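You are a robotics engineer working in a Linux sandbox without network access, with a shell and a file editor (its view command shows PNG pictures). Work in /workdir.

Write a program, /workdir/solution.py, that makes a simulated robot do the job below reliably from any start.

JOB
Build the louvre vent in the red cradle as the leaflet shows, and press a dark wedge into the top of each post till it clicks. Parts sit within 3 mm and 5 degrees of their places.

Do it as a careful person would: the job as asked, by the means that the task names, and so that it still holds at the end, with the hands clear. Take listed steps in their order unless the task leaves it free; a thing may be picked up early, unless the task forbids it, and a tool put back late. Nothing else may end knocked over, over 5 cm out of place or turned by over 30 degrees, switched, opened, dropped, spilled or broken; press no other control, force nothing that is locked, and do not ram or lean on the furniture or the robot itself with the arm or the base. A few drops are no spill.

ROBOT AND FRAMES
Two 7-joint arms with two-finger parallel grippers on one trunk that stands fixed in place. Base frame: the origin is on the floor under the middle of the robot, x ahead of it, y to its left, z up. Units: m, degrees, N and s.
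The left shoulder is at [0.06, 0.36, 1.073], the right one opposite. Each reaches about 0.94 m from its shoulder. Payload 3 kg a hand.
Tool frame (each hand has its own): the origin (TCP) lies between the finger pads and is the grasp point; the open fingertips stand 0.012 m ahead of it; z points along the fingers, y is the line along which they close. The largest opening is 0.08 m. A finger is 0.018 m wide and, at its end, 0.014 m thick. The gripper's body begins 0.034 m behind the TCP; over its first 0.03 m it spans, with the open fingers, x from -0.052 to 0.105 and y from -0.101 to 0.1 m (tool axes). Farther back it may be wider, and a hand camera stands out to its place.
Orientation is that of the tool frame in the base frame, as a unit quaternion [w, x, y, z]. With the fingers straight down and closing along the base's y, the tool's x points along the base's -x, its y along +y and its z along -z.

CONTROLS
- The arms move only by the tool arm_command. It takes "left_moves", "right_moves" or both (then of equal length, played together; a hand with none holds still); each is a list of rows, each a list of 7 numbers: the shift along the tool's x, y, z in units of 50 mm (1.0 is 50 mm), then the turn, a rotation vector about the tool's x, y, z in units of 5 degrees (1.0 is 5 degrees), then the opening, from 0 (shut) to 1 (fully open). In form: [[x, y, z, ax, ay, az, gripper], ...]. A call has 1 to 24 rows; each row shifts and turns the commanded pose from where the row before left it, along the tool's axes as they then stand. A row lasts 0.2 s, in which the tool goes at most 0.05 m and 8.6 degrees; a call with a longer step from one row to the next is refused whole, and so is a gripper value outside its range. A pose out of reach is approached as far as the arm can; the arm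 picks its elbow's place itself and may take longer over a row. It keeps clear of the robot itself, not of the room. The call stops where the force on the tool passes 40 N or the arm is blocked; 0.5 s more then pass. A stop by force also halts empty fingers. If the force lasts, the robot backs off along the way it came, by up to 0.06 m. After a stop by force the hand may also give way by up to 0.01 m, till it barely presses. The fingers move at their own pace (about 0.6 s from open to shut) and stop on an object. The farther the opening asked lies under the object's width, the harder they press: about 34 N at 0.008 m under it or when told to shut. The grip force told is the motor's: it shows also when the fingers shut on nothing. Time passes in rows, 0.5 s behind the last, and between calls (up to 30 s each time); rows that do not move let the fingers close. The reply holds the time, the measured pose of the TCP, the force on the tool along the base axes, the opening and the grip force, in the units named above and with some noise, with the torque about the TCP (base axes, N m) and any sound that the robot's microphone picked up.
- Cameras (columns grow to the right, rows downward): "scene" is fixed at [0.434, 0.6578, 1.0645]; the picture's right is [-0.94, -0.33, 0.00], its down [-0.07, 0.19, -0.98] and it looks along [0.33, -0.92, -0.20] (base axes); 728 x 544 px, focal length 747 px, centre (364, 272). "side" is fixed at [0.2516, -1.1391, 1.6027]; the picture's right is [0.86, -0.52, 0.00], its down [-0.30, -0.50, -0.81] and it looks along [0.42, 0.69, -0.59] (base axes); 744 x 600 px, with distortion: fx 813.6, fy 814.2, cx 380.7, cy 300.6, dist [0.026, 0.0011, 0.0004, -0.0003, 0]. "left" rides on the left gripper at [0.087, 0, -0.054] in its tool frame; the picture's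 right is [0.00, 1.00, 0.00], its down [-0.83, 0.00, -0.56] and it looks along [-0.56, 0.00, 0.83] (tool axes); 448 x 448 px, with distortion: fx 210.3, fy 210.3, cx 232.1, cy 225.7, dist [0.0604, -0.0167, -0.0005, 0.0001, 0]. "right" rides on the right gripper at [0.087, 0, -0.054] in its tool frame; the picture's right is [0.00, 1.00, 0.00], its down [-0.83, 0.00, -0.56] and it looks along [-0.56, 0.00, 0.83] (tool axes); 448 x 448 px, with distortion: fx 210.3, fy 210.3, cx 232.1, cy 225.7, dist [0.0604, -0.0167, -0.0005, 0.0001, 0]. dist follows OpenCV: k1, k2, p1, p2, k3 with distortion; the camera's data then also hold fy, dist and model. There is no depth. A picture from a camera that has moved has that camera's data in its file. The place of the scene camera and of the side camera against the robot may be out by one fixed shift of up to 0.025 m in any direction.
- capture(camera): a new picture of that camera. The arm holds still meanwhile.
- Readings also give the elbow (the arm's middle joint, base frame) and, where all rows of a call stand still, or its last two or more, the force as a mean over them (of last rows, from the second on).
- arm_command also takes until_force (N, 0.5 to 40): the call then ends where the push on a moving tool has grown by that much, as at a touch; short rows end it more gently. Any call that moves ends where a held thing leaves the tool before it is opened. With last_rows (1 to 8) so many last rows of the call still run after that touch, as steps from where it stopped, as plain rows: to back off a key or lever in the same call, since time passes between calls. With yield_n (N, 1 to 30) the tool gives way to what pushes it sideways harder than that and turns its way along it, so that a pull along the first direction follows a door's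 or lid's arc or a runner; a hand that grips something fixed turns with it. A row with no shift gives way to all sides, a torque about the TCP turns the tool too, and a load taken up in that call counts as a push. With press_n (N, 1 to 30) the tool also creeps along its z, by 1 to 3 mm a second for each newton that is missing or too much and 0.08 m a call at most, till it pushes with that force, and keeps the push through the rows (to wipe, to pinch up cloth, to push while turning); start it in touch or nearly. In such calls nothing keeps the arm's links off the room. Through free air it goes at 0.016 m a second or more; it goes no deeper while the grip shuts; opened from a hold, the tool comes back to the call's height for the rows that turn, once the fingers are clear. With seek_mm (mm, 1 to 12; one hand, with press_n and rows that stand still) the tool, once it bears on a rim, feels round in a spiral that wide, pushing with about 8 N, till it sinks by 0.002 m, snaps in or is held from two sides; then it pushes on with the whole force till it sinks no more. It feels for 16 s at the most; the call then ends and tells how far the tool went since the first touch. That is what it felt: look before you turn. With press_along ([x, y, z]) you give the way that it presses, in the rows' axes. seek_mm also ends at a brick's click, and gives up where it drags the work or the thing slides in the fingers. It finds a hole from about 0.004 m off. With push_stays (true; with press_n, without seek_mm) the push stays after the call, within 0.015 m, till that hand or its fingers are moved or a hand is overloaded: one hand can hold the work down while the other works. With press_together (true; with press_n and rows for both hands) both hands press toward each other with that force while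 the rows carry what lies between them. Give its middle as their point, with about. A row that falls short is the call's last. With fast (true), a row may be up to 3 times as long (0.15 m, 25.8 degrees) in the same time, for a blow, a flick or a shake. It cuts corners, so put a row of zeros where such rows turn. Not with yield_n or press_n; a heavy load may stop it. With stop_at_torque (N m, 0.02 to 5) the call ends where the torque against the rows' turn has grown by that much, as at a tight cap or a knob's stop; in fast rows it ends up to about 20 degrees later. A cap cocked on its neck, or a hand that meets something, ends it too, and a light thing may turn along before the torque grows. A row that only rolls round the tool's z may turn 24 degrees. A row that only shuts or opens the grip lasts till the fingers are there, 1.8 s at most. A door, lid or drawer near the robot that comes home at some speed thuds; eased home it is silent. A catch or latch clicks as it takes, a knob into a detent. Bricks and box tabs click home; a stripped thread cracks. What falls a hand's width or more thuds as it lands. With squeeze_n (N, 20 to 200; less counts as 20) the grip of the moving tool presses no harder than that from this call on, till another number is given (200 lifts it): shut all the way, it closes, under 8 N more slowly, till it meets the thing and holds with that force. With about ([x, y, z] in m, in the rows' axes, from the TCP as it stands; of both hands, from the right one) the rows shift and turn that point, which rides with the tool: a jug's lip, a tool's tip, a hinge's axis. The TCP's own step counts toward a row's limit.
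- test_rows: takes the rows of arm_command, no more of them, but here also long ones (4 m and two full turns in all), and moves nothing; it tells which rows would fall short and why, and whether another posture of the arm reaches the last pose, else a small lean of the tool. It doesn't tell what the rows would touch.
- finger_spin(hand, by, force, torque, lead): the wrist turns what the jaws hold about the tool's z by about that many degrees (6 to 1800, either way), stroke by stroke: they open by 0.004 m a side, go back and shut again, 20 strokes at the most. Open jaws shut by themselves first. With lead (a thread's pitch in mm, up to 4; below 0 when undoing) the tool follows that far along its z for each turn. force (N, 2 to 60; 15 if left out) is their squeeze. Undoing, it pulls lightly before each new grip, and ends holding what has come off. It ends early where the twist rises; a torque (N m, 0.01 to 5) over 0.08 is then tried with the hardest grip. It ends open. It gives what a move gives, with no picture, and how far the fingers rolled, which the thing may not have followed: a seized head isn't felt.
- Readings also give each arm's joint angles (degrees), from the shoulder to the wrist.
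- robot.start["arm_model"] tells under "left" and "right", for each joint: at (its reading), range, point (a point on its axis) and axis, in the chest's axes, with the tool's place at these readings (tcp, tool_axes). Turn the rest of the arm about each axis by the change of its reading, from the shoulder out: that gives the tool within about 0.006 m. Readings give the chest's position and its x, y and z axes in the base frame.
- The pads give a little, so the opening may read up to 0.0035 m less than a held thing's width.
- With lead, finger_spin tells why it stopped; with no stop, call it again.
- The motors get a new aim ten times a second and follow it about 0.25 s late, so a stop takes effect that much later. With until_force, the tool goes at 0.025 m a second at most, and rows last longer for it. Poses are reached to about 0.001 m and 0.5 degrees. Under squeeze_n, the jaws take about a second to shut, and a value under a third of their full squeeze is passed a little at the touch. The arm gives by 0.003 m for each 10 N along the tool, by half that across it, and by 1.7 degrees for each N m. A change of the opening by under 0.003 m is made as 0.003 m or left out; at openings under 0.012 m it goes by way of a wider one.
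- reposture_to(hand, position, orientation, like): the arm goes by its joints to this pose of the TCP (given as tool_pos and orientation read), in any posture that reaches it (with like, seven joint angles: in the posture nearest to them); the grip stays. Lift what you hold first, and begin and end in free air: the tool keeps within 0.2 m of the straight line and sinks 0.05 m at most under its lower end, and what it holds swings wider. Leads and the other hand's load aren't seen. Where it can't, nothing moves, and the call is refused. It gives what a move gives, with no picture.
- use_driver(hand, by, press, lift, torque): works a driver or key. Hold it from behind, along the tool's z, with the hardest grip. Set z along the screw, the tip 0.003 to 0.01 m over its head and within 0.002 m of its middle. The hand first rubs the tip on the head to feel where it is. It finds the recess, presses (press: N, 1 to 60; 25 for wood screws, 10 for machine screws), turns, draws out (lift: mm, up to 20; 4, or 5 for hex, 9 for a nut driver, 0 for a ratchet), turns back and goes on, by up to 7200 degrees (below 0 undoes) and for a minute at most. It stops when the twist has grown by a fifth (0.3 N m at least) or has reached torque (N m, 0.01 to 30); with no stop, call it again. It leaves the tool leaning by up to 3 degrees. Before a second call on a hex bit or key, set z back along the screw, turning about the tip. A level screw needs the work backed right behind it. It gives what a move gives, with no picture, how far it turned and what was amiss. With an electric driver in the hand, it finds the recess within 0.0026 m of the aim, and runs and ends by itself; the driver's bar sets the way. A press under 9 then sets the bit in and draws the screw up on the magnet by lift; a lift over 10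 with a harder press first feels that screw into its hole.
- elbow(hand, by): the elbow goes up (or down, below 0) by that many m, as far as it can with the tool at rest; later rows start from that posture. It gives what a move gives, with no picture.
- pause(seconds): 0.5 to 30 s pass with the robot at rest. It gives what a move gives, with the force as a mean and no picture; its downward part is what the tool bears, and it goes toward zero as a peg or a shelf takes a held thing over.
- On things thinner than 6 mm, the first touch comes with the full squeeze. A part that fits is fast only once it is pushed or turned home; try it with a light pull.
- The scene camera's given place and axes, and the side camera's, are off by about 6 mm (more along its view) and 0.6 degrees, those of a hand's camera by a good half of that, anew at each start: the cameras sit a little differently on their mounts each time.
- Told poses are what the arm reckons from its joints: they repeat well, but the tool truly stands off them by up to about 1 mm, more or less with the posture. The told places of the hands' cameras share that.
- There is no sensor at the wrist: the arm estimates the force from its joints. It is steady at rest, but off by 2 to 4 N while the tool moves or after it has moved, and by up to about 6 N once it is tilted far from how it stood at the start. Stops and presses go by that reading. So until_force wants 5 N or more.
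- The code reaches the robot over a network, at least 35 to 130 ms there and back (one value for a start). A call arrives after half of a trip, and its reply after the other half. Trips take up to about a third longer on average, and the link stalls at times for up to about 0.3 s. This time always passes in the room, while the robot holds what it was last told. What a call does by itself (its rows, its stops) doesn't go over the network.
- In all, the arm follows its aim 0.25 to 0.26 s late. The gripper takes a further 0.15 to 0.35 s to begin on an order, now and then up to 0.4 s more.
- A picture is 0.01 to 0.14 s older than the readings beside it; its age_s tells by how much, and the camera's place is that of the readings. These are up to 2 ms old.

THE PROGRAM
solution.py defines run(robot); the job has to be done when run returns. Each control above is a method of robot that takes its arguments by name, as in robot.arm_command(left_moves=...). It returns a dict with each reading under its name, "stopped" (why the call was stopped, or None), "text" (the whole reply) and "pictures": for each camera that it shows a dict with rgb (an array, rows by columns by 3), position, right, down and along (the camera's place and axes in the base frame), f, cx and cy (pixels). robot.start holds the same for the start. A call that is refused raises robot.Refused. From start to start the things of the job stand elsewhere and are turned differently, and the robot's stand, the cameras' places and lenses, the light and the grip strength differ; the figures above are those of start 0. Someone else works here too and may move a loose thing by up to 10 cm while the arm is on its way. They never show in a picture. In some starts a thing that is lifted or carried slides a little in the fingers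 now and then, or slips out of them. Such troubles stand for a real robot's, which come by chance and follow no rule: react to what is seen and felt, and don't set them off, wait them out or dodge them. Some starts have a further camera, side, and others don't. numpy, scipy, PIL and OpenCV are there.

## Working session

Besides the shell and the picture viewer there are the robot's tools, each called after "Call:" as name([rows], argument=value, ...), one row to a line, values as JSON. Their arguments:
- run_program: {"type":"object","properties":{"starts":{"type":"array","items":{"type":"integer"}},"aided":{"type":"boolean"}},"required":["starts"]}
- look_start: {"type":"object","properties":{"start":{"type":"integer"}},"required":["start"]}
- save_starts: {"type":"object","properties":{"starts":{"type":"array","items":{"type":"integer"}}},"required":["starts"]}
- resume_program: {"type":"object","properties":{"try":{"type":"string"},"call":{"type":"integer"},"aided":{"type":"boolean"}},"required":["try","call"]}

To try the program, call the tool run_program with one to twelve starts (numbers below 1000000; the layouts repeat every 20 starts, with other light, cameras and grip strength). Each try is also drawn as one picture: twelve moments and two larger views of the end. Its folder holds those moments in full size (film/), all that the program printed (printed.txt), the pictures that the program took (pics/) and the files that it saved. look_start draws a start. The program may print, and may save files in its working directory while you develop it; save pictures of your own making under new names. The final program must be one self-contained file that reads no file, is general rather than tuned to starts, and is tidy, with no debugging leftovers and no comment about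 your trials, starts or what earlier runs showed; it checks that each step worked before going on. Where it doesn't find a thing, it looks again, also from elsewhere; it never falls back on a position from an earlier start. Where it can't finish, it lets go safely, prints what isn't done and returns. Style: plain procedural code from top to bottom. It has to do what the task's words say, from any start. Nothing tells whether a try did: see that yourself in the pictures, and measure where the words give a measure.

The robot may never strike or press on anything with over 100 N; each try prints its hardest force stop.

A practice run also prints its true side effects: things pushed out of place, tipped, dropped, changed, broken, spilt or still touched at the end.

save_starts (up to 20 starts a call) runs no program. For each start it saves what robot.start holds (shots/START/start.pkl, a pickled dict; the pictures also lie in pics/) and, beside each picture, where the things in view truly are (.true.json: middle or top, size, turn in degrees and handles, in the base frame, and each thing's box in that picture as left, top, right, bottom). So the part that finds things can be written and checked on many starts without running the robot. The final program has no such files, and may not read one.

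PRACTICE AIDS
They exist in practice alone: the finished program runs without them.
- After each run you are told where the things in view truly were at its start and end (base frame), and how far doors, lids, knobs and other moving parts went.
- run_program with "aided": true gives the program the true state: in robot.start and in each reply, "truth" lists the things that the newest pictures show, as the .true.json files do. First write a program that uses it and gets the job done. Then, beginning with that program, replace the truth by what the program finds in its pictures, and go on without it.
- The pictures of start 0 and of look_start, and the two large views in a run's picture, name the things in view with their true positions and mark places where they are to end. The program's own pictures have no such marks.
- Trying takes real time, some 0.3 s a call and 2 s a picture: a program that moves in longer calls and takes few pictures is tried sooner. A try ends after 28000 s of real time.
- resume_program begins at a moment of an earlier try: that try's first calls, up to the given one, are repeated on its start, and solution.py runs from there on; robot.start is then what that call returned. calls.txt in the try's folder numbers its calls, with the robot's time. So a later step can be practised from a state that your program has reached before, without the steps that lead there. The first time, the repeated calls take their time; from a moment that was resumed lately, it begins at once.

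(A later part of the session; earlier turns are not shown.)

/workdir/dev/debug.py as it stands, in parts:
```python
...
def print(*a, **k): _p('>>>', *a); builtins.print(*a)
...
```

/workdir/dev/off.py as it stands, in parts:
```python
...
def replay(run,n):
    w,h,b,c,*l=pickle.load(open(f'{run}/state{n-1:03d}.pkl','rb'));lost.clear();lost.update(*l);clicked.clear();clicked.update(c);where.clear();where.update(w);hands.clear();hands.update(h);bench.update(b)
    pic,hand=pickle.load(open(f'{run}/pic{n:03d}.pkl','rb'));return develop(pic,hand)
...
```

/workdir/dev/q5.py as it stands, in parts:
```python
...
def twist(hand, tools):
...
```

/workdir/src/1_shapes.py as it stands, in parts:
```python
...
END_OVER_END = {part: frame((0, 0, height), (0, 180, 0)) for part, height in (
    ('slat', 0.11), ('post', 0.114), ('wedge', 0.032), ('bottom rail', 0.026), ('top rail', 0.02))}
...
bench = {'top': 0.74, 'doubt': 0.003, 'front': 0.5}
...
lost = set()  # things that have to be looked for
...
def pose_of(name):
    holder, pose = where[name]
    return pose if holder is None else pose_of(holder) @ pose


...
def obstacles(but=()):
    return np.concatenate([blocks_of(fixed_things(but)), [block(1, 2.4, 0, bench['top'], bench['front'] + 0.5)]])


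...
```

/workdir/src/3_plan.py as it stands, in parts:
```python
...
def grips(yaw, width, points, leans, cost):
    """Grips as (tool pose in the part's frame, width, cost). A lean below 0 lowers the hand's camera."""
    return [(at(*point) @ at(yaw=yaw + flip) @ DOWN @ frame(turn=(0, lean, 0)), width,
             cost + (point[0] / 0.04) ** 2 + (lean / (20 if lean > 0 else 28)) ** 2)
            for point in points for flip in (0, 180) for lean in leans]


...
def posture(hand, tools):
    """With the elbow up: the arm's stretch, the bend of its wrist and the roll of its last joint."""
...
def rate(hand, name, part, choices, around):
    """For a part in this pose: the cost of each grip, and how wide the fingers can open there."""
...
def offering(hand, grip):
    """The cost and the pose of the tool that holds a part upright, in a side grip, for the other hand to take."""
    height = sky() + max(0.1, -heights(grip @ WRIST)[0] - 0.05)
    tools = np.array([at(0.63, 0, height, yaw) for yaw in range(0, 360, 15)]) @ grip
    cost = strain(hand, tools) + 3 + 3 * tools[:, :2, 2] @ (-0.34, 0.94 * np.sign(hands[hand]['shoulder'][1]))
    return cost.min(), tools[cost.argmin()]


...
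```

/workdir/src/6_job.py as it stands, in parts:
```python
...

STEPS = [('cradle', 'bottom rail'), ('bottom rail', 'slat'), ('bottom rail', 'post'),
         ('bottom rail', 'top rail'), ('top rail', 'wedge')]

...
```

```bash
cd /workdir; grep -E "travel 2[2-6] " runs/027_start221/log.txt | cut -c1-150; cat > dev/q6.py <<'E'
__name__='x'; exec(open('/workdir/dev/q5.py').read())
for leans in ((40,),(25,40),(15,28,40)):
  print(leans)
  for run,n in (('028_start241',14),('028_start230',16),('028_start234',14),('027_start228',11),('021_start205',11),('021_start218',11)):
    n=min((int(f[-7:-4]) for f in glob.glob(f'runs/{run}/pic[0-9]*.pkl')),key=lambda k:abs(k-n))
    replay('runs/'+run,n); bench.setdefault('front',.6); lost.clear(); out=[]
    for name,t in (('bottom rail',.026),('top rail',.02)):
        G=[(END_OVER_END[name]@p,*r) for p,*r in grips(0,.044,[(x,0,t+.001) for x in (-.04,0,.04)],leans,0)]
        out.append('%.1f'%min(rate(h,name,pose_of(name)@END_OVER_END[name],G,obstacles([name]))[0].min() for h in hands))
    print('  ',run,out)
for g in G[:6]:
    c,T=offering('right',g[0]); print(round(c,1),np.round(T[:3,3],2),np.round(T[:3,2],2),np.round(posture('right',T),1),twist('right',T).round())
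E
python3 dev/q6.py
```

```text
    travel 23 right [ 0.62  -0.039  1.1  ] q [54.1, 18.2, -28.2, 92.1, 9.0, 71.8, -50.5] est [  0.606  71.27  -45.009]
    travel 24 right [ 0.62  -0.039  1.1  ] q [29.7, 33.2, -12.7, 120.5, 148.0, 124.5, -147.7] est [   0.497  120.993 -151.808]
    travel 26 left [0.646 0.058 1.161] q [10.0, 17.9, 15.5, 83.6, 10.9, 77.3, 97.7] est [ 0.634 78.029 95.214]
(40,)
   028_start241 ['8.8', 'inf']
   028_start230 ['inf', 'inf']
   028_start234 ['8.2', 'inf']
   027_start228 ['inf', 'inf']
   021_start205 ['inf', 'inf']
   021_start218 ['inf', 'inf']
(25, 40)
   028_start241 ['2.9', 'inf']
   028_start230 ['2.1', '4.1']
   028_start234 ['3.1', '3.4']
   027_start228 ['4.6', 'inf']
   021_start205 ['7.0', '3.8']
   021_start218 ['5.2', '3.2']
(15, 28, 40)
   028_start241 ['1.0', '2.5']
   028_start230 ['1.0', '1.6']
   028_start234 ['1.0', '1.2']
   027_start228 ['1.6', 'inf']
   021_start205 ['2.3', '1.7']
   021_start218 ['1.8', '1.4']
2.4 [0.64 0.04 1.12] [0.07 0.25 0.97] [   0.6  134.  -146.3] -165.0
1.8 [0.64 0.04 1.12] [0.12 0.45 0.88] [   0.6  124.5 -150. ] -155.0
1.3 [0.64 0.04 1.1 ] [0.17 0.62 0.77] [   0.5  114.8 -151.9] -147.0
2.4 [ 0.62 -0.04  1.12] [0.07 0.25 0.97] [   0.5  141.8 -145. ] -161.0
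1.8 [ 0.62 -0.04  1.12] [0.12 0.45 0.88] [   0.5  131.4 -149.6] -149.0
1.3 [ 0.62 -0.04  1.1 ] [0.17 0.62 0.77] [   0.5  121.2 -151.8] -141.0
```

```bash
cd /workdir; cat build.sh dev/conf.py; wc -l src/*; cat src/1_shapes* src/2_vision*
```

```text
#!/bin/bash
cd /workdir; cat src/[1-9]_*.py > solution.py
[ "$1" = final ] || cat dev/conf.py dev/debug.py >> solution.py
python3 -c "exec(open('/workdir/solution.py').read())" && wc -l solution.py


DROP = {}
MAXDROPS = 2
DROPROWS = (3, 14)
SEED = 0
FRONT = 0.6
ORIGINS = []
FLIP = ['bottom rail', 'top rail']
RESUME = None
  306 src/1_shapes.py
  349 src/2_vision.py
  231 src/3_plan.py
  167 src/4_move.py
  205 src/5_track.py
  336 src/6_job.py
 1594 total
"""Build the louvre vent in the red cradle and wedge its posts.

Things are found by fitting their edges to pictures from the hand cameras. Each part is
carried from seat to seat, by way of a free seat or the other hand where one grip won't do.
Poses are 4 x 4 matrices, lengths are in metres and angles in degrees.
"""
import itertools
from operator import itemgetter

import cv2
import numpy as np
from numpy.linalg import inv, norm
from scipy.spatial.transform import Rotation


class Trouble(Exception):
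    """A step did not work."""


# ---------------------------------------------------------------- geometry

ZENITH = np.array([0.8, 0, 50])


def frame(shift=(0, 0, 0), turn=(0, 0, 0)):
    """Pose (or poses) from a shift and a rotation vector."""
    shift, turn = np.broadcast_arrays(np.asarray(shift, float), np.asarray(turn, float))
    pose = np.zeros(shift.shape[:-1] + (4, 4))
    pose[..., :3, :3] = Rotation.from_rotvec(np.radians(turn)).as_matrix()
    pose[..., :3, 3] = shift
    pose[..., 3, 3] = 1
    return pose


def at(x=0, y=0, z=0, yaw=0):
    return frame((x, y, z), (0, 0, yaw))


def turn_of(pose):
    return np.degrees(Rotation.from_matrix(pose[..., :3, :3]).as_rotvec())


def moved(pose, points):
    return points @ pose[:3, :3].T + pose[:3, 3]


def unit(vectors):
    return vectors / (norm(vectors, axis=-1, keepdims=True) + 1e-12)


def dot(a, b):
    return (a * b).sum(-1, keepdims=True)


def aimed(point, direction):
    """A pose at the point with its z along the direction."""
    pose = frame(point)
    pose[:3, :3] = Rotation.align_vectors([direction], [(0, 0, 1)])[0].as_matrix()
    return pose


def block(length, width, bottom, top, x=0, y=0):
    """A block is the matrix that maps the cube from -1 to 1 onto it."""
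    return at(x, y, (bottom + top) / 2) @ np.diag([length / 2, width / 2, (top - bottom) / 2, 1])


def heights(blocks):
    """Lowest and highest z of each block."""
    half = abs(blocks[..., 2, :3]).sum(-1)
    return blocks[..., 2, 3] - half, blocks[..., 2, 3] + half


def clearance(bodies, obstacles):
    """Least gap between each body (a set of blocks) and the obstacles; below 0 they overlap."""
    least = np.full(len(bodies), 0.05)
    own, other = bodies[:, :, None], obstacles[None, None]
    spans = abs(own[..., :3, :3]).sum(-1) + abs(other[..., :3, :3]).sum(-1)
    body, i, j = np.nonzero((abs(own[..., :3, 3] - other[..., :3, 3]) < spans + 0.05).all(-1))
    a, b = bodies[body, i], obstacles[j]
    sides = np.concatenate([a[:, :3, :3], b[:, :3, :3]], 2)
    edges = unit(sides.transpose(0, 2, 1))
    crossed = np.cross(edges[:, :3, None], edges[:, None, 3:]).reshape(-1, 9, 3)
    axes = unit(np.concatenate([edges, crossed + 1e-6], 1))
    apart = abs(axes @ (a - b)[:, :3, 3:])[..., 0] - abs(axes @ sides).sum(-1)
    np.minimum.at(least, body, apart.max(1))
    return least


def hidden(eye, points, blocks):
    """Which points lie behind a block, seen from the eye."""
    size = norm(blocks[:, :3, :3], axis=1)
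    axes = blocks[:, :3, :3] / size[:, None]
    start = (eye - blocks[:, None, :3, 3]) @ axes
    ray = (points - eye) @ axes + 1e-12
    a, b = (-size[:, None] + 0.0003 - start) / ray, (size[:, None] - 0.0003 - start) / ray
    enter, leave = np.minimum(a, b).max(2), np.maximum(a, b).min(2)
    return ((enter < leave) & (enter < 1) & (leave > 0)).any(0)


def borne(places, levels, blocks):
    """At which places (x, y) a block reaches higher than the level."""
    return hidden(ZENITH, np.c_[places, np.broadcast_to(levels, len(places))], blocks)


# ---------------------------------------------------------------- the things of the job
# Each shape has its origin in the middle of its foot, with x along a rail.

CORNERS = np.array([[1, 1], [-1, 1], [-1, -1], [1, -1]]) / 2


def ring(length, width, z, pose=np.eye(4)):
    corners = moved(pose, np.c_[CORNERS * (length, width), [z] * 4])
    return [(corners[i], corners[i - 1]) for i in range(4)]


def uprights(length, width, bottom, top):
    return [((x, y, bottom), (x, y, top)) for x, y in CORNERS * (length, width)]


def cage(length, width, bottom, top):
    return ring(length, width, bottom) + ring(length, width, top) + uprights(length, width, bottom, top)


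def marks_of(edges):
    """Closely spaced marks on the edges, and the run of edge that each stands for."""
    marks, runs = [], []
    for a, b in np.array(edges, float):
        count = max(1, round(norm(b - a) / 0.002))
        marks += [a + (b - a) * (i + 0.5) / count for i in range(count)]
        runs += [(b - a) / count] * count
    return np.array(marks), np.array(runs)


def shape(edges, blocks, colours):
    """Marks on the edges, blocks for the bulk, and coloured spots on the blocks' faces."""
    marks, runs = marks_of(edges)
    spots, tints = [], []
    for body, colour in zip(blocks, colours):
        cells = np.clip(norm(body[:3, :3], axis=0) // 0.0025, 1, 6)
        for axis, side in itertools.product(range(3), (-1, 1)):
            grid = [[side] if k == axis else (np.arange(n) * 2 + 1) / n - 1 for k, n in enumerate(cells)]
            face = moved(body, np.array(list(itertools.product(*grid))))
            spots += list(face)
            tints += [list(COLOURS).index(colour)] * len(face)
    return {'marks': marks, 'runs': runs, 'blocks': np.array(blocks),
            'spots': np.array(spots), 'tints': np.array(tints)}


# Log red/green, log blue/green and log brightness, each less that of the bench's green; then their spreads.
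COLOURS = {
    'red': ((1.00, 0.10, -0.20), (0.16, 0.07, 0.40)),
    'white': ((0.24, 0.12, 0.25), (0.06, 0.05, 0.40)),
    'grey': ((0.20, 0.16, -0.30), (0.05, 0.04, 0.40)),
    'walnut': ((0.51, -0.03, -0.80), (0.08, 0.06, 0.33)),
    'brown': ((0.52, -0.05, -0.70), (0.08, 0.08, 0.62)),
    'beech': ((0.50, -0.05, -0.10), (0.06, 0.05, 0.38)),
    'pale': ((0.38, -0.08, -0.10), (0.05, 0.05, 0.40)),
}

PITCH = 0.034
SLOTS = [at(PITCH * i, yaw=45) for i in range(-2, 3)]
MORTISES = [at(-0.113), at(0.113)]
RACK_SLOTS = [at(0.044 * i, 0.04, yaw=45) for i in range(-2, 3)]
RACK_MORTISES = [at(-0.09, -0.04), at(0.09, -0.04)]
RACK_NOTCHES = [at(-0.025, -0.04), at(0.025, -0.04)]
LEAN = frame(turn=(-27, 0, 0))


def holes(length, width, z, poses):
    return [edge for pose in poses for edge in ring(length, width, z, pose)]


SHAPES = {
    'cradle': shape(
        cage(0.31, 0.12, 0, 0.02) + ring(0.308, 0.084, 0.03) + ring(0.308, 0.084, 0.02)[1::2]
        + ring(0.272, 0.045, 0.02),
        [block(0.31, 0.12, 0, 0.02)] + [block(0.308, 0.0185, 0.02, 0.0295, y=y) for y in (-0.0327, 0.0327)]
        + [block(0.017, 0.047, 0.02, 0.0295, x=x) for x in (-0.1455, 0.1455)],
        ['white'] + ['red'] * 4),
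    'rack': shape(
        ring(0.236, 0.136, 0.029) + uprights(0.236, 0.136, 0.009, 0.029) + ring(0.24, 0.14, 0)
        + holes(0.0412, 0.007, 0.0285, RACK_SLOTS) + holes(0.0148, 0.0227, 0.0285, RACK_MORTISES)
        + holes(0.0052, 0.021, 0.0285, RACK_NOTCHES),
        [block(0.236, 0.136, 0, 0.0285)], ['grey']),
    'bottom rail': shape(
        cage(0.27, 0.044, 0, 0.026) + holes(0.04, 0.0061, 0.0247, SLOTS) + holes(0.0144, 0.0218, 0.0247, MORTISES),
        [block(0.27, 0.044, 0, 0.0247)], ['walnut']),
    'top rail': shape(
        cage(0.27, 0.044, 0, 0.02) + holes(0.0406, 0.0066, 0.02, SLOTS) + holes(0.0144, 0.0224, 0.02, MORTISES)
        + holes(0.0406, 0.0066, 0, SLOTS) + holes(0.0144, 0.0224, 0, MORTISES),
        [block(0.27, 0.044, 0, 0.02)], ['beech']),
    'slat': shape(cage(0.04, 0.006, 0.0004, 0.1096), [block(0.04, 0.006, 0, 0.11)], ['pale']),
    'post': shape(
        cage(0.026, 0.044, 0.017, 0.097) + ring(0.0132, 0.0212, 0.0004) + uprights(0.014, 0.022, 0, 0.017)
        + ring(0.0132, 0.0212, 0.1206)[::2] + uprights(0.014, 0.022, 0.097, 0.121)
        + uprights(0.0044, 0.022, 0.107, 0.121),
        [block(0.026, 0.044, 0.017, 0.097), block(0.014, 0.022, 0, 0.12)], ['beech', 'beech']),
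    'wedge': shape(
        ring(0.0066, 0.02, 0.032) + ring(0.0024, 0.02, 0)
        + [((x * 0.0024, y * 0.02, 0), (x * 0.0066, y * 0.02, 0.032)) for x, y in CORNERS],
        [block(0.0026, 0.02, 0, 0.016), block(0.0046, 0.02, 0.016, 0.032)], ['brown', 'brown']),
    'leaflet': shape(
        np.delete(ring(0.42, 0.18, 0, LEAN @ at(z=0.09) @ frame(turn=(90, 0, 0))), 1, 0),
        [LEAN @ block(0.42, 0.002, 0, 0.18, y=0.001), LEAN @ block(0.42, 0.002, 0.18, 0.297, y=0.001)], ['white']),
}

# For a holder and a kind of part: the seats, and how deep the part goes in.
SEATS = {
    ('cradle', 'bottom rail'): ([at(z=0.02)], 0.010),
    ('bottom rail', 'slat'): ([at(z=0.010) @ hole for hole in SLOTS], 0.016),
    ('bottom rail', 'post'): ([at(z=0.009) @ hole for hole in MORTISES], 0.017),
    ('bottom rail', 'top rail'): ([at(z=0.106)], 0.024),
    ('top rail', 'wedge'): ([at(z=0.010) @ hole for hole in MORTISES], 0.014),
    ('rack', 'slat'): ([at(z=0.009) @ hole for hole in RACK_SLOTS], 0.020),
    ('rack', 'post'): ([at(z=0.012) @ hole for hole in RACK_MORTISES], 0.017),
    ('rack', 'wedge'): ([at(z=0.017) @ hole for hole in RACK_NOTCHES], 0.012),
}

# The ways in which a small part can lie loose or lean, and those in which a rail can come to lie.
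RESTS = {'post': [(0, 90, 0), (90, 0, 0), (0, 0, 0), (0, 55, 0), (55, 0, 0), (0, 20, 0), (20, 0, 0)],
         'slat': [(90, 0, 0), (0, 90, 0), (65, 0, 0), (40, 0, 0), (15, 0, 0), (0, 55, 0), (0, 20, 0),
                  (87.75, -23.5, 23.5), (80.9, -46.7, 46.7)],
         'wedge': [(0, 86.3, 0), (0, 0, 0), (0, 180, 0), (90, 0, 0), (0, 45, 0)]}
RAIL_RESTS = [(roll, 0, 0) for roll in (0, 45, 90, 135, 180)]
END_OVER_END = {part: frame((0, 0, height), (0, 180, 0)) for part, height in (
    ('slat', 0.11), ('post', 0.114), ('wedge', 0.032), ('bottom rail', 0.026), ('top rail', 0.02))}
LEVELS = (0, 0, 0.02, 0.0295, 0.0295, 0.046, 0.146)  # heights over the bench on which a loose part can come to rest
FIXTURES = ('cradle', 'rack', 'leaflet')  # these stand level on the bench

# Both fingers in the tool frame, for each opening in millimetres, and the rest of the hand.
FINGER = np.array([block(0.018, 0.014, -0.0065, 0.012, y=0.007), block(0.022, 0.022, -0.036, -0.023, y=0.015),
                   frame((0, 0.0175, -0.0145), (32, 0, 0)) @ block(0.02, 0.008, -0.012, 0.012)])
FINGERS = [np.concatenate([at(yaw=yaw) @ at(y=opening / 2000) @ FINGER for yaw in (0, 180)]) for opening in range(84)]
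HAND_BLOCKS = np.array([
    block(0.05, 0.206, -0.06, -0.035), block(0.064, 0.206, -0.13, -0.06),
    block(0.028, 0.06, -0.10, -0.06, x=-0.042), block(0.12, 0.12, -0.27, -0.12),
    block(0.05, 0.02, -0.11, -0.06, x=0.055), block(0.048, 0.04, -0.088, -0.042, x=0.094)])
WRIST = block(0.17, 0.17, -0.27, -0.108)  # with all that stands out from it

# The outlines of the black pads as a hand's camera sees them, with the fingers fully open.
PAD_EDGES = np.array([
    ((9.4, 41.0, 9.2), (9.4, 48.3, 9.2)), ((9.4, 48.8, -4.0), (9.4, 48.8, 8.2)), ((9.4, 53.6, -4.0), (9.4, 53.6, 8.2)),
    ((8.4, 48.8, -5.0), (-8.6, 48.5, -5.0)), ((-9.6, 41.5, -5.0), (-9.6, 48.3, -5.0))]) / 1000


# ---------------------------------------------------------------- where things are

where = {}  # name: (holder or None, pose in the holder's frame); the hands are holders too
hands = {}  # name: its last readings and its camera's calibration
bench = {'top': 0.74, 'doubt': 0.003, 'front': 0.5}
origins = []  # the places on the bench where the rails lay at first
lost = set()  # things that have to be looked for
end_for_end = {}  # parts that may have tumbled: the evidence so far that their top is where it is thought to be
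setbacks = []  # (hand, tool pose) where a grip or an insertion failed
misfits = []  # the part of each insertion that failed
sounds = []  # all that the microphone has heard
clicked = set()  # wedges that were pressed home


def kind(name):
    return name.rstrip(' 12345')


def pose_of(name):
    holder, pose = where[name]
    return pose if holder is None else pose_of(holder) @ pose


def root_of(name):
    holder = where[name][0]
    return name if holder is None else root_of(holder)


def family(name):
    """The thing and all that it holds."""
    return [name] + [member for other in where if where[other][0] == name for member in family(other)]


def known(but=()):
    return [name for name in where if name not in but and root_of(name) not in lost]


def put(name, holder, pose):
    where[name] = holder, pose if holder is None else inv(pose_of(holder)) @ pose


def middle_of(name):
    """The thing's own axes, set in the middle of its bulk."""
    return pose_of(name) @ frame(SHAPES[kind(name)]['marks'].mean(0))


def blocks_of(names):
    blocks = [pose_of(name) @ SHAPES[kind(name)]['blocks'] for name in names if name not in hands]
    return np.concatenate(blocks + [np.zeros((0, 4, 4))])


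def fixed_things(but=()):
    return [name for name in known(but) if root_of(name) not in hands]


def obstacles(but=()):
    return np.concatenate([blocks_of(fixed_things(but)), [block(1, 2.4, 0, bench['top'], bench['front'] + 0.5)]])


def hand_blocks(hand):
    return pose_of(hand) @ np.concatenate([FINGERS[max(0, round(hands[hand]['opening'] * 1000))], HAND_BLOCKS])


# ---------------------------------------------------------------- fitting shapes to pictures

DIRECTIONS = 12
GAMMA = 2.2
dice = np.random.default_rng(0)


def develop(picture, hand):
    """Undistort a picture and map, for each edge direction, the distance to the nearest such edge."""
    lens = np.array([[picture['f'], 0, picture['cx'] - 0.5],
                     [0, picture.get('fy', picture['f']), picture['cy'] - 0.5], [0, 0, 1]])
    size = picture['rgb'].shape[1::-1]
    maps = cv2.initUndistortRectifyMap(lens, np.array(picture.get('dist', [0.0] * 5)), None, lens, size, cv2.CV_32FC1)
    rgb = cv2.remap(picture['rgb'].astype(np.float32), *maps, cv2.INTER_CUBIC, borderMode=cv2.BORDER_REPLICATE)
    valid = (maps[0] > 3) & (maps[0] < size[0] - 4) & (maps[1] > 3) & (maps[1] < size[1] - 4)
    rgb = np.maximum(rgb, 0)
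    tone = 130 * np.log(cv2.GaussianBlur(rgb, (0, 0), 0.7) + 40)
    dx, dy = cv2.Sobel(tone, cv2.CV_32F, 1, 0), cv2.Sobel(tone, cv2.CV_32F, 0, 1)
    strength = np.sqrt((dx * dx + dy * dy).mean(2))
    angle = 0.5 * np.arctan2(2 * (dx * dy).sum(2), (dx * dx - dy * dy).sum(2))
    faint = max(12.0, 2.4 * float(np.median(strength)))
    ridges = cv2.Canny(np.int16(strength * np.cos(angle)), np.int16(strength * np.sin(angle)),
                       0.8 * faint, 1.2 * faint, L2gradient=True) > 0
< truncated lines 354-409 >
...s_for(view, model, shift))
    along = (pixels(view, marks[seen] + runs[seen]) - pixels(view, marks[seen])).T
    return marks[seen], unit(along[:, ::-1] * (1, -1)), np.minimum(norm(along, axis=1), 4)


def direction_of(normals):
    return np.round(np.arctan2(normals[..., 1], normals[..., 0]) * DIRECTIONS / np.pi).astype(int) % DIRECTIONS


def likeness(tint, colour):
    """From 0 to 1, how much tints look like the colour (or colours) with this number."""
    middle, spread = np.array(list(COLOURS.values()))[colour].swapaxes(0, -2)
    return np.exp(-0.5 * (((tint - middle) / spread) ** 2).sum(-1) / 2)


def edge_support(view, model, shift):
    """The share of the visible edges that the picture bears out; their length in pixels, and that across the rest."""
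    marks, normals, lengths = outline(view, model, shift)
    borne = lengths * (view['distance'][(direction_of(normals), *cells(view, pixels(view, marks)))] < 1.2)
    return borne.sum() / (lengths.sum() + 10), lengths.sum(), np.linalg.eigvalsh(normals.T * borne @ normals)[0]


def colour_support(view, model, shift):
    spots = moved(shift, model['spots'])
    seen = in_sight(view, spots, screens_for(view, model, shift))
    alike = likeness(view['tint'][cells(view, pixels(view, spots[seen]))], model['tints'][seen])
    return ((alike > 0.3).sum() + 0.5) / (len(alike) + 1)


def shifts(pivot, spread, steps):
    """Motions about the pivot; a step of 1 is the spread along or about that axis of the pivot."""
    amounts = steps * spread
    return pivot @ frame(amounts[..., :3], amounts[..., 3:]) @ inv(pivot)


def slopes(view, marks, normals, pivot, spread):
    """How far each mark moves across its edge, in pixels, for a step of 1 in each of the six ways."""
    change = pixels(view, marks, shifts(pivot, spread, np.eye(6) * 0.01)) - pixels(view, marks)
    return (change * normals.T).sum(1).T * 100


def search(view, model, pivot, spread):
    """Coarse to fine random search, along many lines at once, for the steps that fit the edges best."""
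    steps = dice.normal(size=(3000, 1, 6)) * dice.uniform(0.5, 1.3, (3000, 1, 1))
    best, reach = np.zeros(6), None
    while reach is None or reach > 0.7:
        shift = shifts(pivot, spread, best)
        marks, normals, lengths = outline(view, model, shift)
        if lengths.sum() < 10:
            break
        some = np.searchsorted(np.cumsum(lengths), (np.arange(160) + 0.5) * lengths.sum() / 160)
        marks, normals = moved(inv(shift), marks[some]), normals[some]
        slope = slopes(view, marks, normals, pivot, spread)
        stiffness = slope.T @ slope / len(slope)
        if reach is None:
            reach = 1.2
            while np.linalg.det(np.eye(6) + stiffness / reach ** 2) > 60 ** 2:
                reach *= 1.2
        steps[-1, 0] = 0
        spots = pixels(view, marks, shifts(pivot, spread, steps.reshape(-1, 6)))
        off = view['distance'][(direction_of(normals), *cells(view, spots))]
        score = (1 / (1 + (off / reach) ** 2)).mean(1).reshape(len(steps), -1) - 0.003 * (steps ** 2).sum(2)
        lines = np.argsort(-score.max(1))[:min(128, max(8, len(steps) // 2))]
        good = steps[lines, score.argmax(1)[lines]]
        best, reach = good[0], reach * 0.65
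        jitter = dice.normal(size=(len(good), 1600 // len(good), 6))
        jitter[:, -1] = 0
        steps = good[:, None] + jitter @ np.linalg.cholesky(inv(4 * np.eye(6) + stiffness / reach ** 2)).T
    return best


def polish(view, model, pivot, spread, steps):
    """Robust least squares on the edges found within a few pixels, to a fraction of a pixel."""
    for reach in (3.0, 2.0, 1.5):
        marks, normals, lengths = outline(view, model, shifts(pivot, spread, steps))
        if lengths.sum() < 10:
            break
        across = np.arange(-reach - 1, reach + 1.1, 0.5)
        line = pixels(view, marks).T[:, None] + across[:, None] * normals[:, None]
        profile = np.mean([cv2.remap(view['light'], np.float32(line + k * normals[:, None, ::-1] * (1, -1)), None,
                                     cv2.INTER_CUBIC, borderMode=cv2.BORDER_REPLICATE) for k in (-1, 0, 1)], 0)
        grey = (np.maximum(profile, 1) ** (1 / GAMMA)).mean(1, keepdims=True)
        rise = (profile[:, 2:] - profile[:, :-2]) / grey ** (GAMMA - 1) / (grey + 40)
        rise = norm(rise, axis=2) * 273 / view['faint']
        before, peak, after = rise[:, :-2], rise[:, 1:-1], rise[:, 2:]
        appeal = np.sqrt(peak) * (peak >= before) * (peak > after) * np.exp(-0.5 * (across[2:-2] / reach) ** 2)
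        i = np.arange(len(marks)), appeal.argmax(1)
        off = across[2:-2][i[1]] + 0.25 * (before - after)[i] / np.minimum((before - 2 * peak + after)[i], -1e-6)
        trust = lengths / (4 + lengths.sum() / 100) * np.clip(peak[i] / 2 - 0.3, 0, 1) * (appeal[i] > 0)
        slope, change = slopes(view, marks, normals, pivot, spread), np.zeros(6)
        for _ in range(6):
            weight = trust / (1 + ((slope @ change - off) / (0.45 * reach)) ** 2) ** 2
            change = np.linalg.solve(slope.T * weight @ slope + np.eye(6), slope.T * weight @ off - steps)
        steps = steps + change
    return steps


def fit(view, model, pivot, spread):
    """The motion that lays the model on the picture."""
    spread = np.array(spread, float)
    return shifts(pivot, spread, polish(view, model, pivot, spread, search(view, model, pivot, spread)))


def calibrate(view):
    """Correct the camera's place on the hand by the open fingers, and learn how it shows the bench's green."""
    hand, tool, nothing = view['hand'], pose_of(view['hand']), np.zeros((0, 4, 4))
    marks, runs = marks_of(np.concatenate([PAD_EDGES, PAD_EDGES * (1, -1, 1)]))
    pads = {'marks': moved(tool, marks), 'runs': runs @ tool[:3, :3].T, 'blocks': nothing, 'others': nothing}
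    bare = dict(view, screens=nothing)
    fits = [fit(bare, pads, view['camera'], (0.003, 0.003, 0.005, 0.2, 0.2, 0.3)) for _ in range(3)]
    share, shift = max(((edge_support(bare, pads, shift)[0], shift) for shift in fits), key=itemgetter(0))
    if share < 0.7:
        return False
    tints = view['tint'][view['valid']]
    redness = np.maximum(tints[:, 0], tints[:, 1] - 0.1)
    green = np.median(tints[redness < np.percentile(redness, 20)], axis=0)
    hands[hand]['mount'] = hands[hand]['mount'] @ inv(view['camera']) @ inv(shift) @ view['camera']
    hands[hand]['green'] = hands[hand]['green'] + green
    view['camera'], view['tint'] = inv(shift) @ view['camera'], view['tint'] - green
    return True


def front_edge(view):
    """How far ahead the bench's green begins."""
    x, y = np.meshgrid(np.arange(0.45, 0.7, 0.005), view['camera'][1, 3] + np.linspace(-0.15, 0.15, 30))
    tint = view['tint'][cells(view, pixels(view, np.c_[x.ravel(), y.ravel(), [bench['top']] * x.size]))]
    green = (abs(tint[:, :2]) < 0.08).all(1).reshape(x.shape).mean(0) > 0.3
    return x[0, green].min(initial=0.7)


def on_bench(points):
    return (abs(points[..., 0] - 0.79) < 0.35) & (abs(points[..., 1]) < 0.74)


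def novelty(view, name):
    """For each pixel 1, or less where it shows a known thing that can be taken for this one."""
    doubles = known([*family(name), 'cradle', 'rack'])
    (rows, columns), eye = np.indices(view['valid'].shape)[:, 2::4, 2::4], view['camera'][:3, 3]
    covered = hidden(eye, eye + 2 * rays_through(view, rows.ravel(), columns.ravel()), blocks_of(doubles))
    return cv2.resize(np.where(covered, 0.3, 1).reshape(rows.shape), view['valid'].shape[::-1])


def guesses(view, alike, name, rest, centre, radius, angle):
    """A few scored poses of a thing that rests in this way, from where its colours show and from its upper edges."""
    where[name] = None, frame(turn=rest)
    where[name] = None, at(z=bench['top'] - heights(blocks_of([name]))[0].min()) @ pose_of(name)
    model, eye = model_of(family(name)), view['camera'][:3, 3]

    def uppermost(points, count):
        covered = hidden(ZENITH, points - (0, 0, 0.002), model['blocks'] @ np.diag([1.05, 1.05, 1.05, 1]))
        return dice.choice(np.nonzero(covered & ~hidden(ZENITH, points, model['blocks']))[0], count)

    some, few = uppermost(model['spots'], 50), uppermost(model['marks'], 70)
    spots, tints, marks, runs = model['spots'][some], model['tints'][some], model['marks'][few], model['runs'][few]
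    colour = (np.bincount(tints, minlength=len(COLOURS)) ** 2 / (alike.sum((1, 2)) + 1000)).argmax()
    seeds = dice.choice(alike[0].size, 200000, p=unit(alike[colour].ravel() + 1e-9) ** 2)
    rays = rays_through(view, *np.unravel_index(seeds, alike[0].shape))
    anchors = spots[dice.choice(np.nonzero(tints == colour)[0], len(seeds))]
    levels = dice.choice([0] if name in FIXTURES else LEVELS, (len(seeds), 1))
    points = eye + rays * (anchors[:, 2:] + levels - eye[2]) / np.minimum(rays[:, 2:], -1e-3)
    keep = np.nonzero(on_bench(points) & (norm(points[:, :2] - centre[:2, 3], axis=1) < radius + 0.15))[0][:40000]
    keep = keep[borne(points[keep, :2], bench['top'] + levels[keep, 0] - 0.004, obstacles(family(name)))][:16000]
    keep = keep[~hidden(eye, points[keep], np.concatenate([model['others'], view['screens']]))]
    if len(keep) < 10:
        return []
    poses = frame(points[keep], dice.uniform(-angle, angle, (len(keep), 1)) * (0, 0, 1)) @ frame(-anchors[keep])
    size = norm(marks[:, :2], axis=1).max()
    for reach in (4.0, 2.5, 1.5):
        spot = pixels(view, marks, poses)
        along = pixels(view, marks + runs, poses) - spot
        normals = np.stack([along[:, 1], -along[:, 0]], -1)
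        off = view['distance'][(direction_of(normals), *cells(view, spot))]
        match = np.log(0.1 + alike[(tints, *cells(view, pixels(view, spots, poses)))]).mean(1)
        score = (1 / (1 + (off / reach) ** 2)).mean(1) * np.exp(match)
        score *= norm((poses @ pose_of(name) - centre)[:, :2, 3], axis=1) < radius
        good, order, ends = [], np.argsort(-score), poses[:, :2] @ [[0, size], [0, 0], [0, 0], [1, 1]]
        while len(order) and len(good) < reach ** 2 * 4:
            good.append(order[0])
            order = order[norm(ends[order] - ends[order[0]], axis=1).sum(1) > 0.3 * size]
        nudge = dice.normal(size=(60, 3)) * reach * 0.0012
        nudge[0] = 0
        best = poses[good]
        poses = (best[:, None] @ frame(nudge * (1, 1, 0), nudge * (0, 0, 60 / size))).reshape(-1, 4, 4)
    return [(worth * 0.9 ** i, best[i] @ pose_of(name)) for i, worth in enumerate(score[good]) if worth > 0]


def shown(name):
    """The things whose edges tell where this one is: what stands on the bench is known by its load too."""
    return family(name) if where[name][0] is None else [name]


def merit(view, name):
    """How well the picture bears out a thing: near 1 is sure, under 0.5 is doubtful."""
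    model = model_of(shown(name))
    share, length, _ = edge_support(view, model, np.eye(4))
    return share * min(1, 0.4 + colour_support(view, model, np.eye(4))) * length / (length + 10)


def sight(view, name):
    """The share of a thing that lies in the picture and is not hidden by other things."""
    model = model_of(shown(name))
    return in_sight(view, model['marks'], np.concatenate([model['others'], view['screens']])).mean()


def line_of_sight(view, name):
    middle = middle_of(name)[:3, 3]
    return aimed(middle, middle - view['camera'][:3, 3])


def settle(view, name, pivot, spread):
    """Fit a thing to the picture, but not a small part into what it rests on; tell the merit of the fit."""
    put(name, where[name][0], fit(view, model_of(shown(name)), pivot, spread) @ pose_of(name))
    if where[name][0] is None and kind(name) in RESTS:
        nearer = frame(np.arange(13)[:, None] * -0.001 * line_of_sight(view, name)[:3, 2])
        free = clearance(nearer[:, None] @ blocks_of([name]), obstacles(family(name))) > -0.0007
        where[name] = None, nearer[free.argmax()] @ pose_of(name)
    return merit(view, name)


def best_fit(view, name, pivots, spreads):
    """Fit with each of the spreads, about one pivot or one for each; a later one has to fit clearly better."""
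    start, best = where[name], (-1, None)
    for rank, (pivot, spread) in enumerate(zip(np.broadcast_to(pivots, (len(spreads), 4, 4)), spreads)):
        where[name] = start
        if best[0] + 0.05 * rank < 1:
            worth = settle(view, name, pivot, spread)
            if worth > best[0] + 0.05 * rank:
                best = worth, where[name]
    where[name] = best[1]
    return best[0]


def fit_loose(view, name, sighting):
    """Fit a small loose part: as level and as high as it is thought to lie, then freely along a line of sight."""
    pivots = [at(*middle_of(name)[:3, 3])] + [line_of_sight(sighting, name)] * 2
    return best_fit(view, name, pivots, [(0.004, 0.004, 0.0007, 0.7, 0.7, 4), (0.004, 0.004, 0.01, 5, 5, 4),
                                         (0.006, 0.006, 0.03, 15, 15, 6)])


def discover(view, name, near=None):
    """The best fit of a loose thing, anywhere or near (a pose, a radius, an angle): its merit and its pose."""
    start, best, novel = where[name], (0, pose_of(name)), novelty(view, name)
    alike = np.array([likeness(view['tint'], colour) * view['valid'] * novel for colour in range(len(COLOURS))])
    centre, radius, angle = near or (at(x=0.8), 0.9, 180)
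    rests = RESTS.get(kind(name), RAIL_RESTS if name in end_for_end else [(0, 0, 0)])
    rests = [turn_of(centre)] if angle < 180 else rests
    poses = [guess for rest in rests for guess in guesses(view, alike, name, rest, centre, radius, angle)]
    poses = [pose for _, pose in sorted(poses, key=lambda guess: -guess[0])[:8 + len(rests)]]
    while poses:
        where[name] = None, poses.pop(0)
        if name in FIXTURES:
            worth = best_fit(view, name, middle_of(name), [(0.005, 0.005, bench['doubt'], 0.3, 0.3, 2),
                                                           (0.015, 0.015, bench['doubt'], 0.3, 0.3, 6)])
        elif kind(name) in RESTS:
            worth = fit_loose(view, name, view)
        else:
            worth = best_fit(view, name, line_of_sight(view, name), [(0.004, 0.004, 0.012, 5, 5, 4),
                                                                     (0.005, 0.005, 0.03, 15, 15, 6)])
            worth *= 0.85 if pose_of(name)[2, 2] < -0.5 else 1  # a plain underside fits too easily
        model = model_of(shown(name))
        worth *= min(1, edge_support(view, model, np.eye(4))[2] / 6)
        worth *= 0.75 + 0.25 * novel[cells(view, pixels(view, model['spots']))].mean()
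        gap = clearance(blocks_of([name])[None], obstacles([*family(name), 'leaflet']))[0]
        if worth > best[0] and on_bench(middle_of(name)[:3, 3]) and gap > -0.008:
            if 'rail' in name and worth > max(best[0] + 0.05, 0.4):
                poses += [pose_of(name) @ at(x) for x in (-PITCH, PITCH)]
            best = worth, pose_of(name)
    where[name] = start
    return best
```

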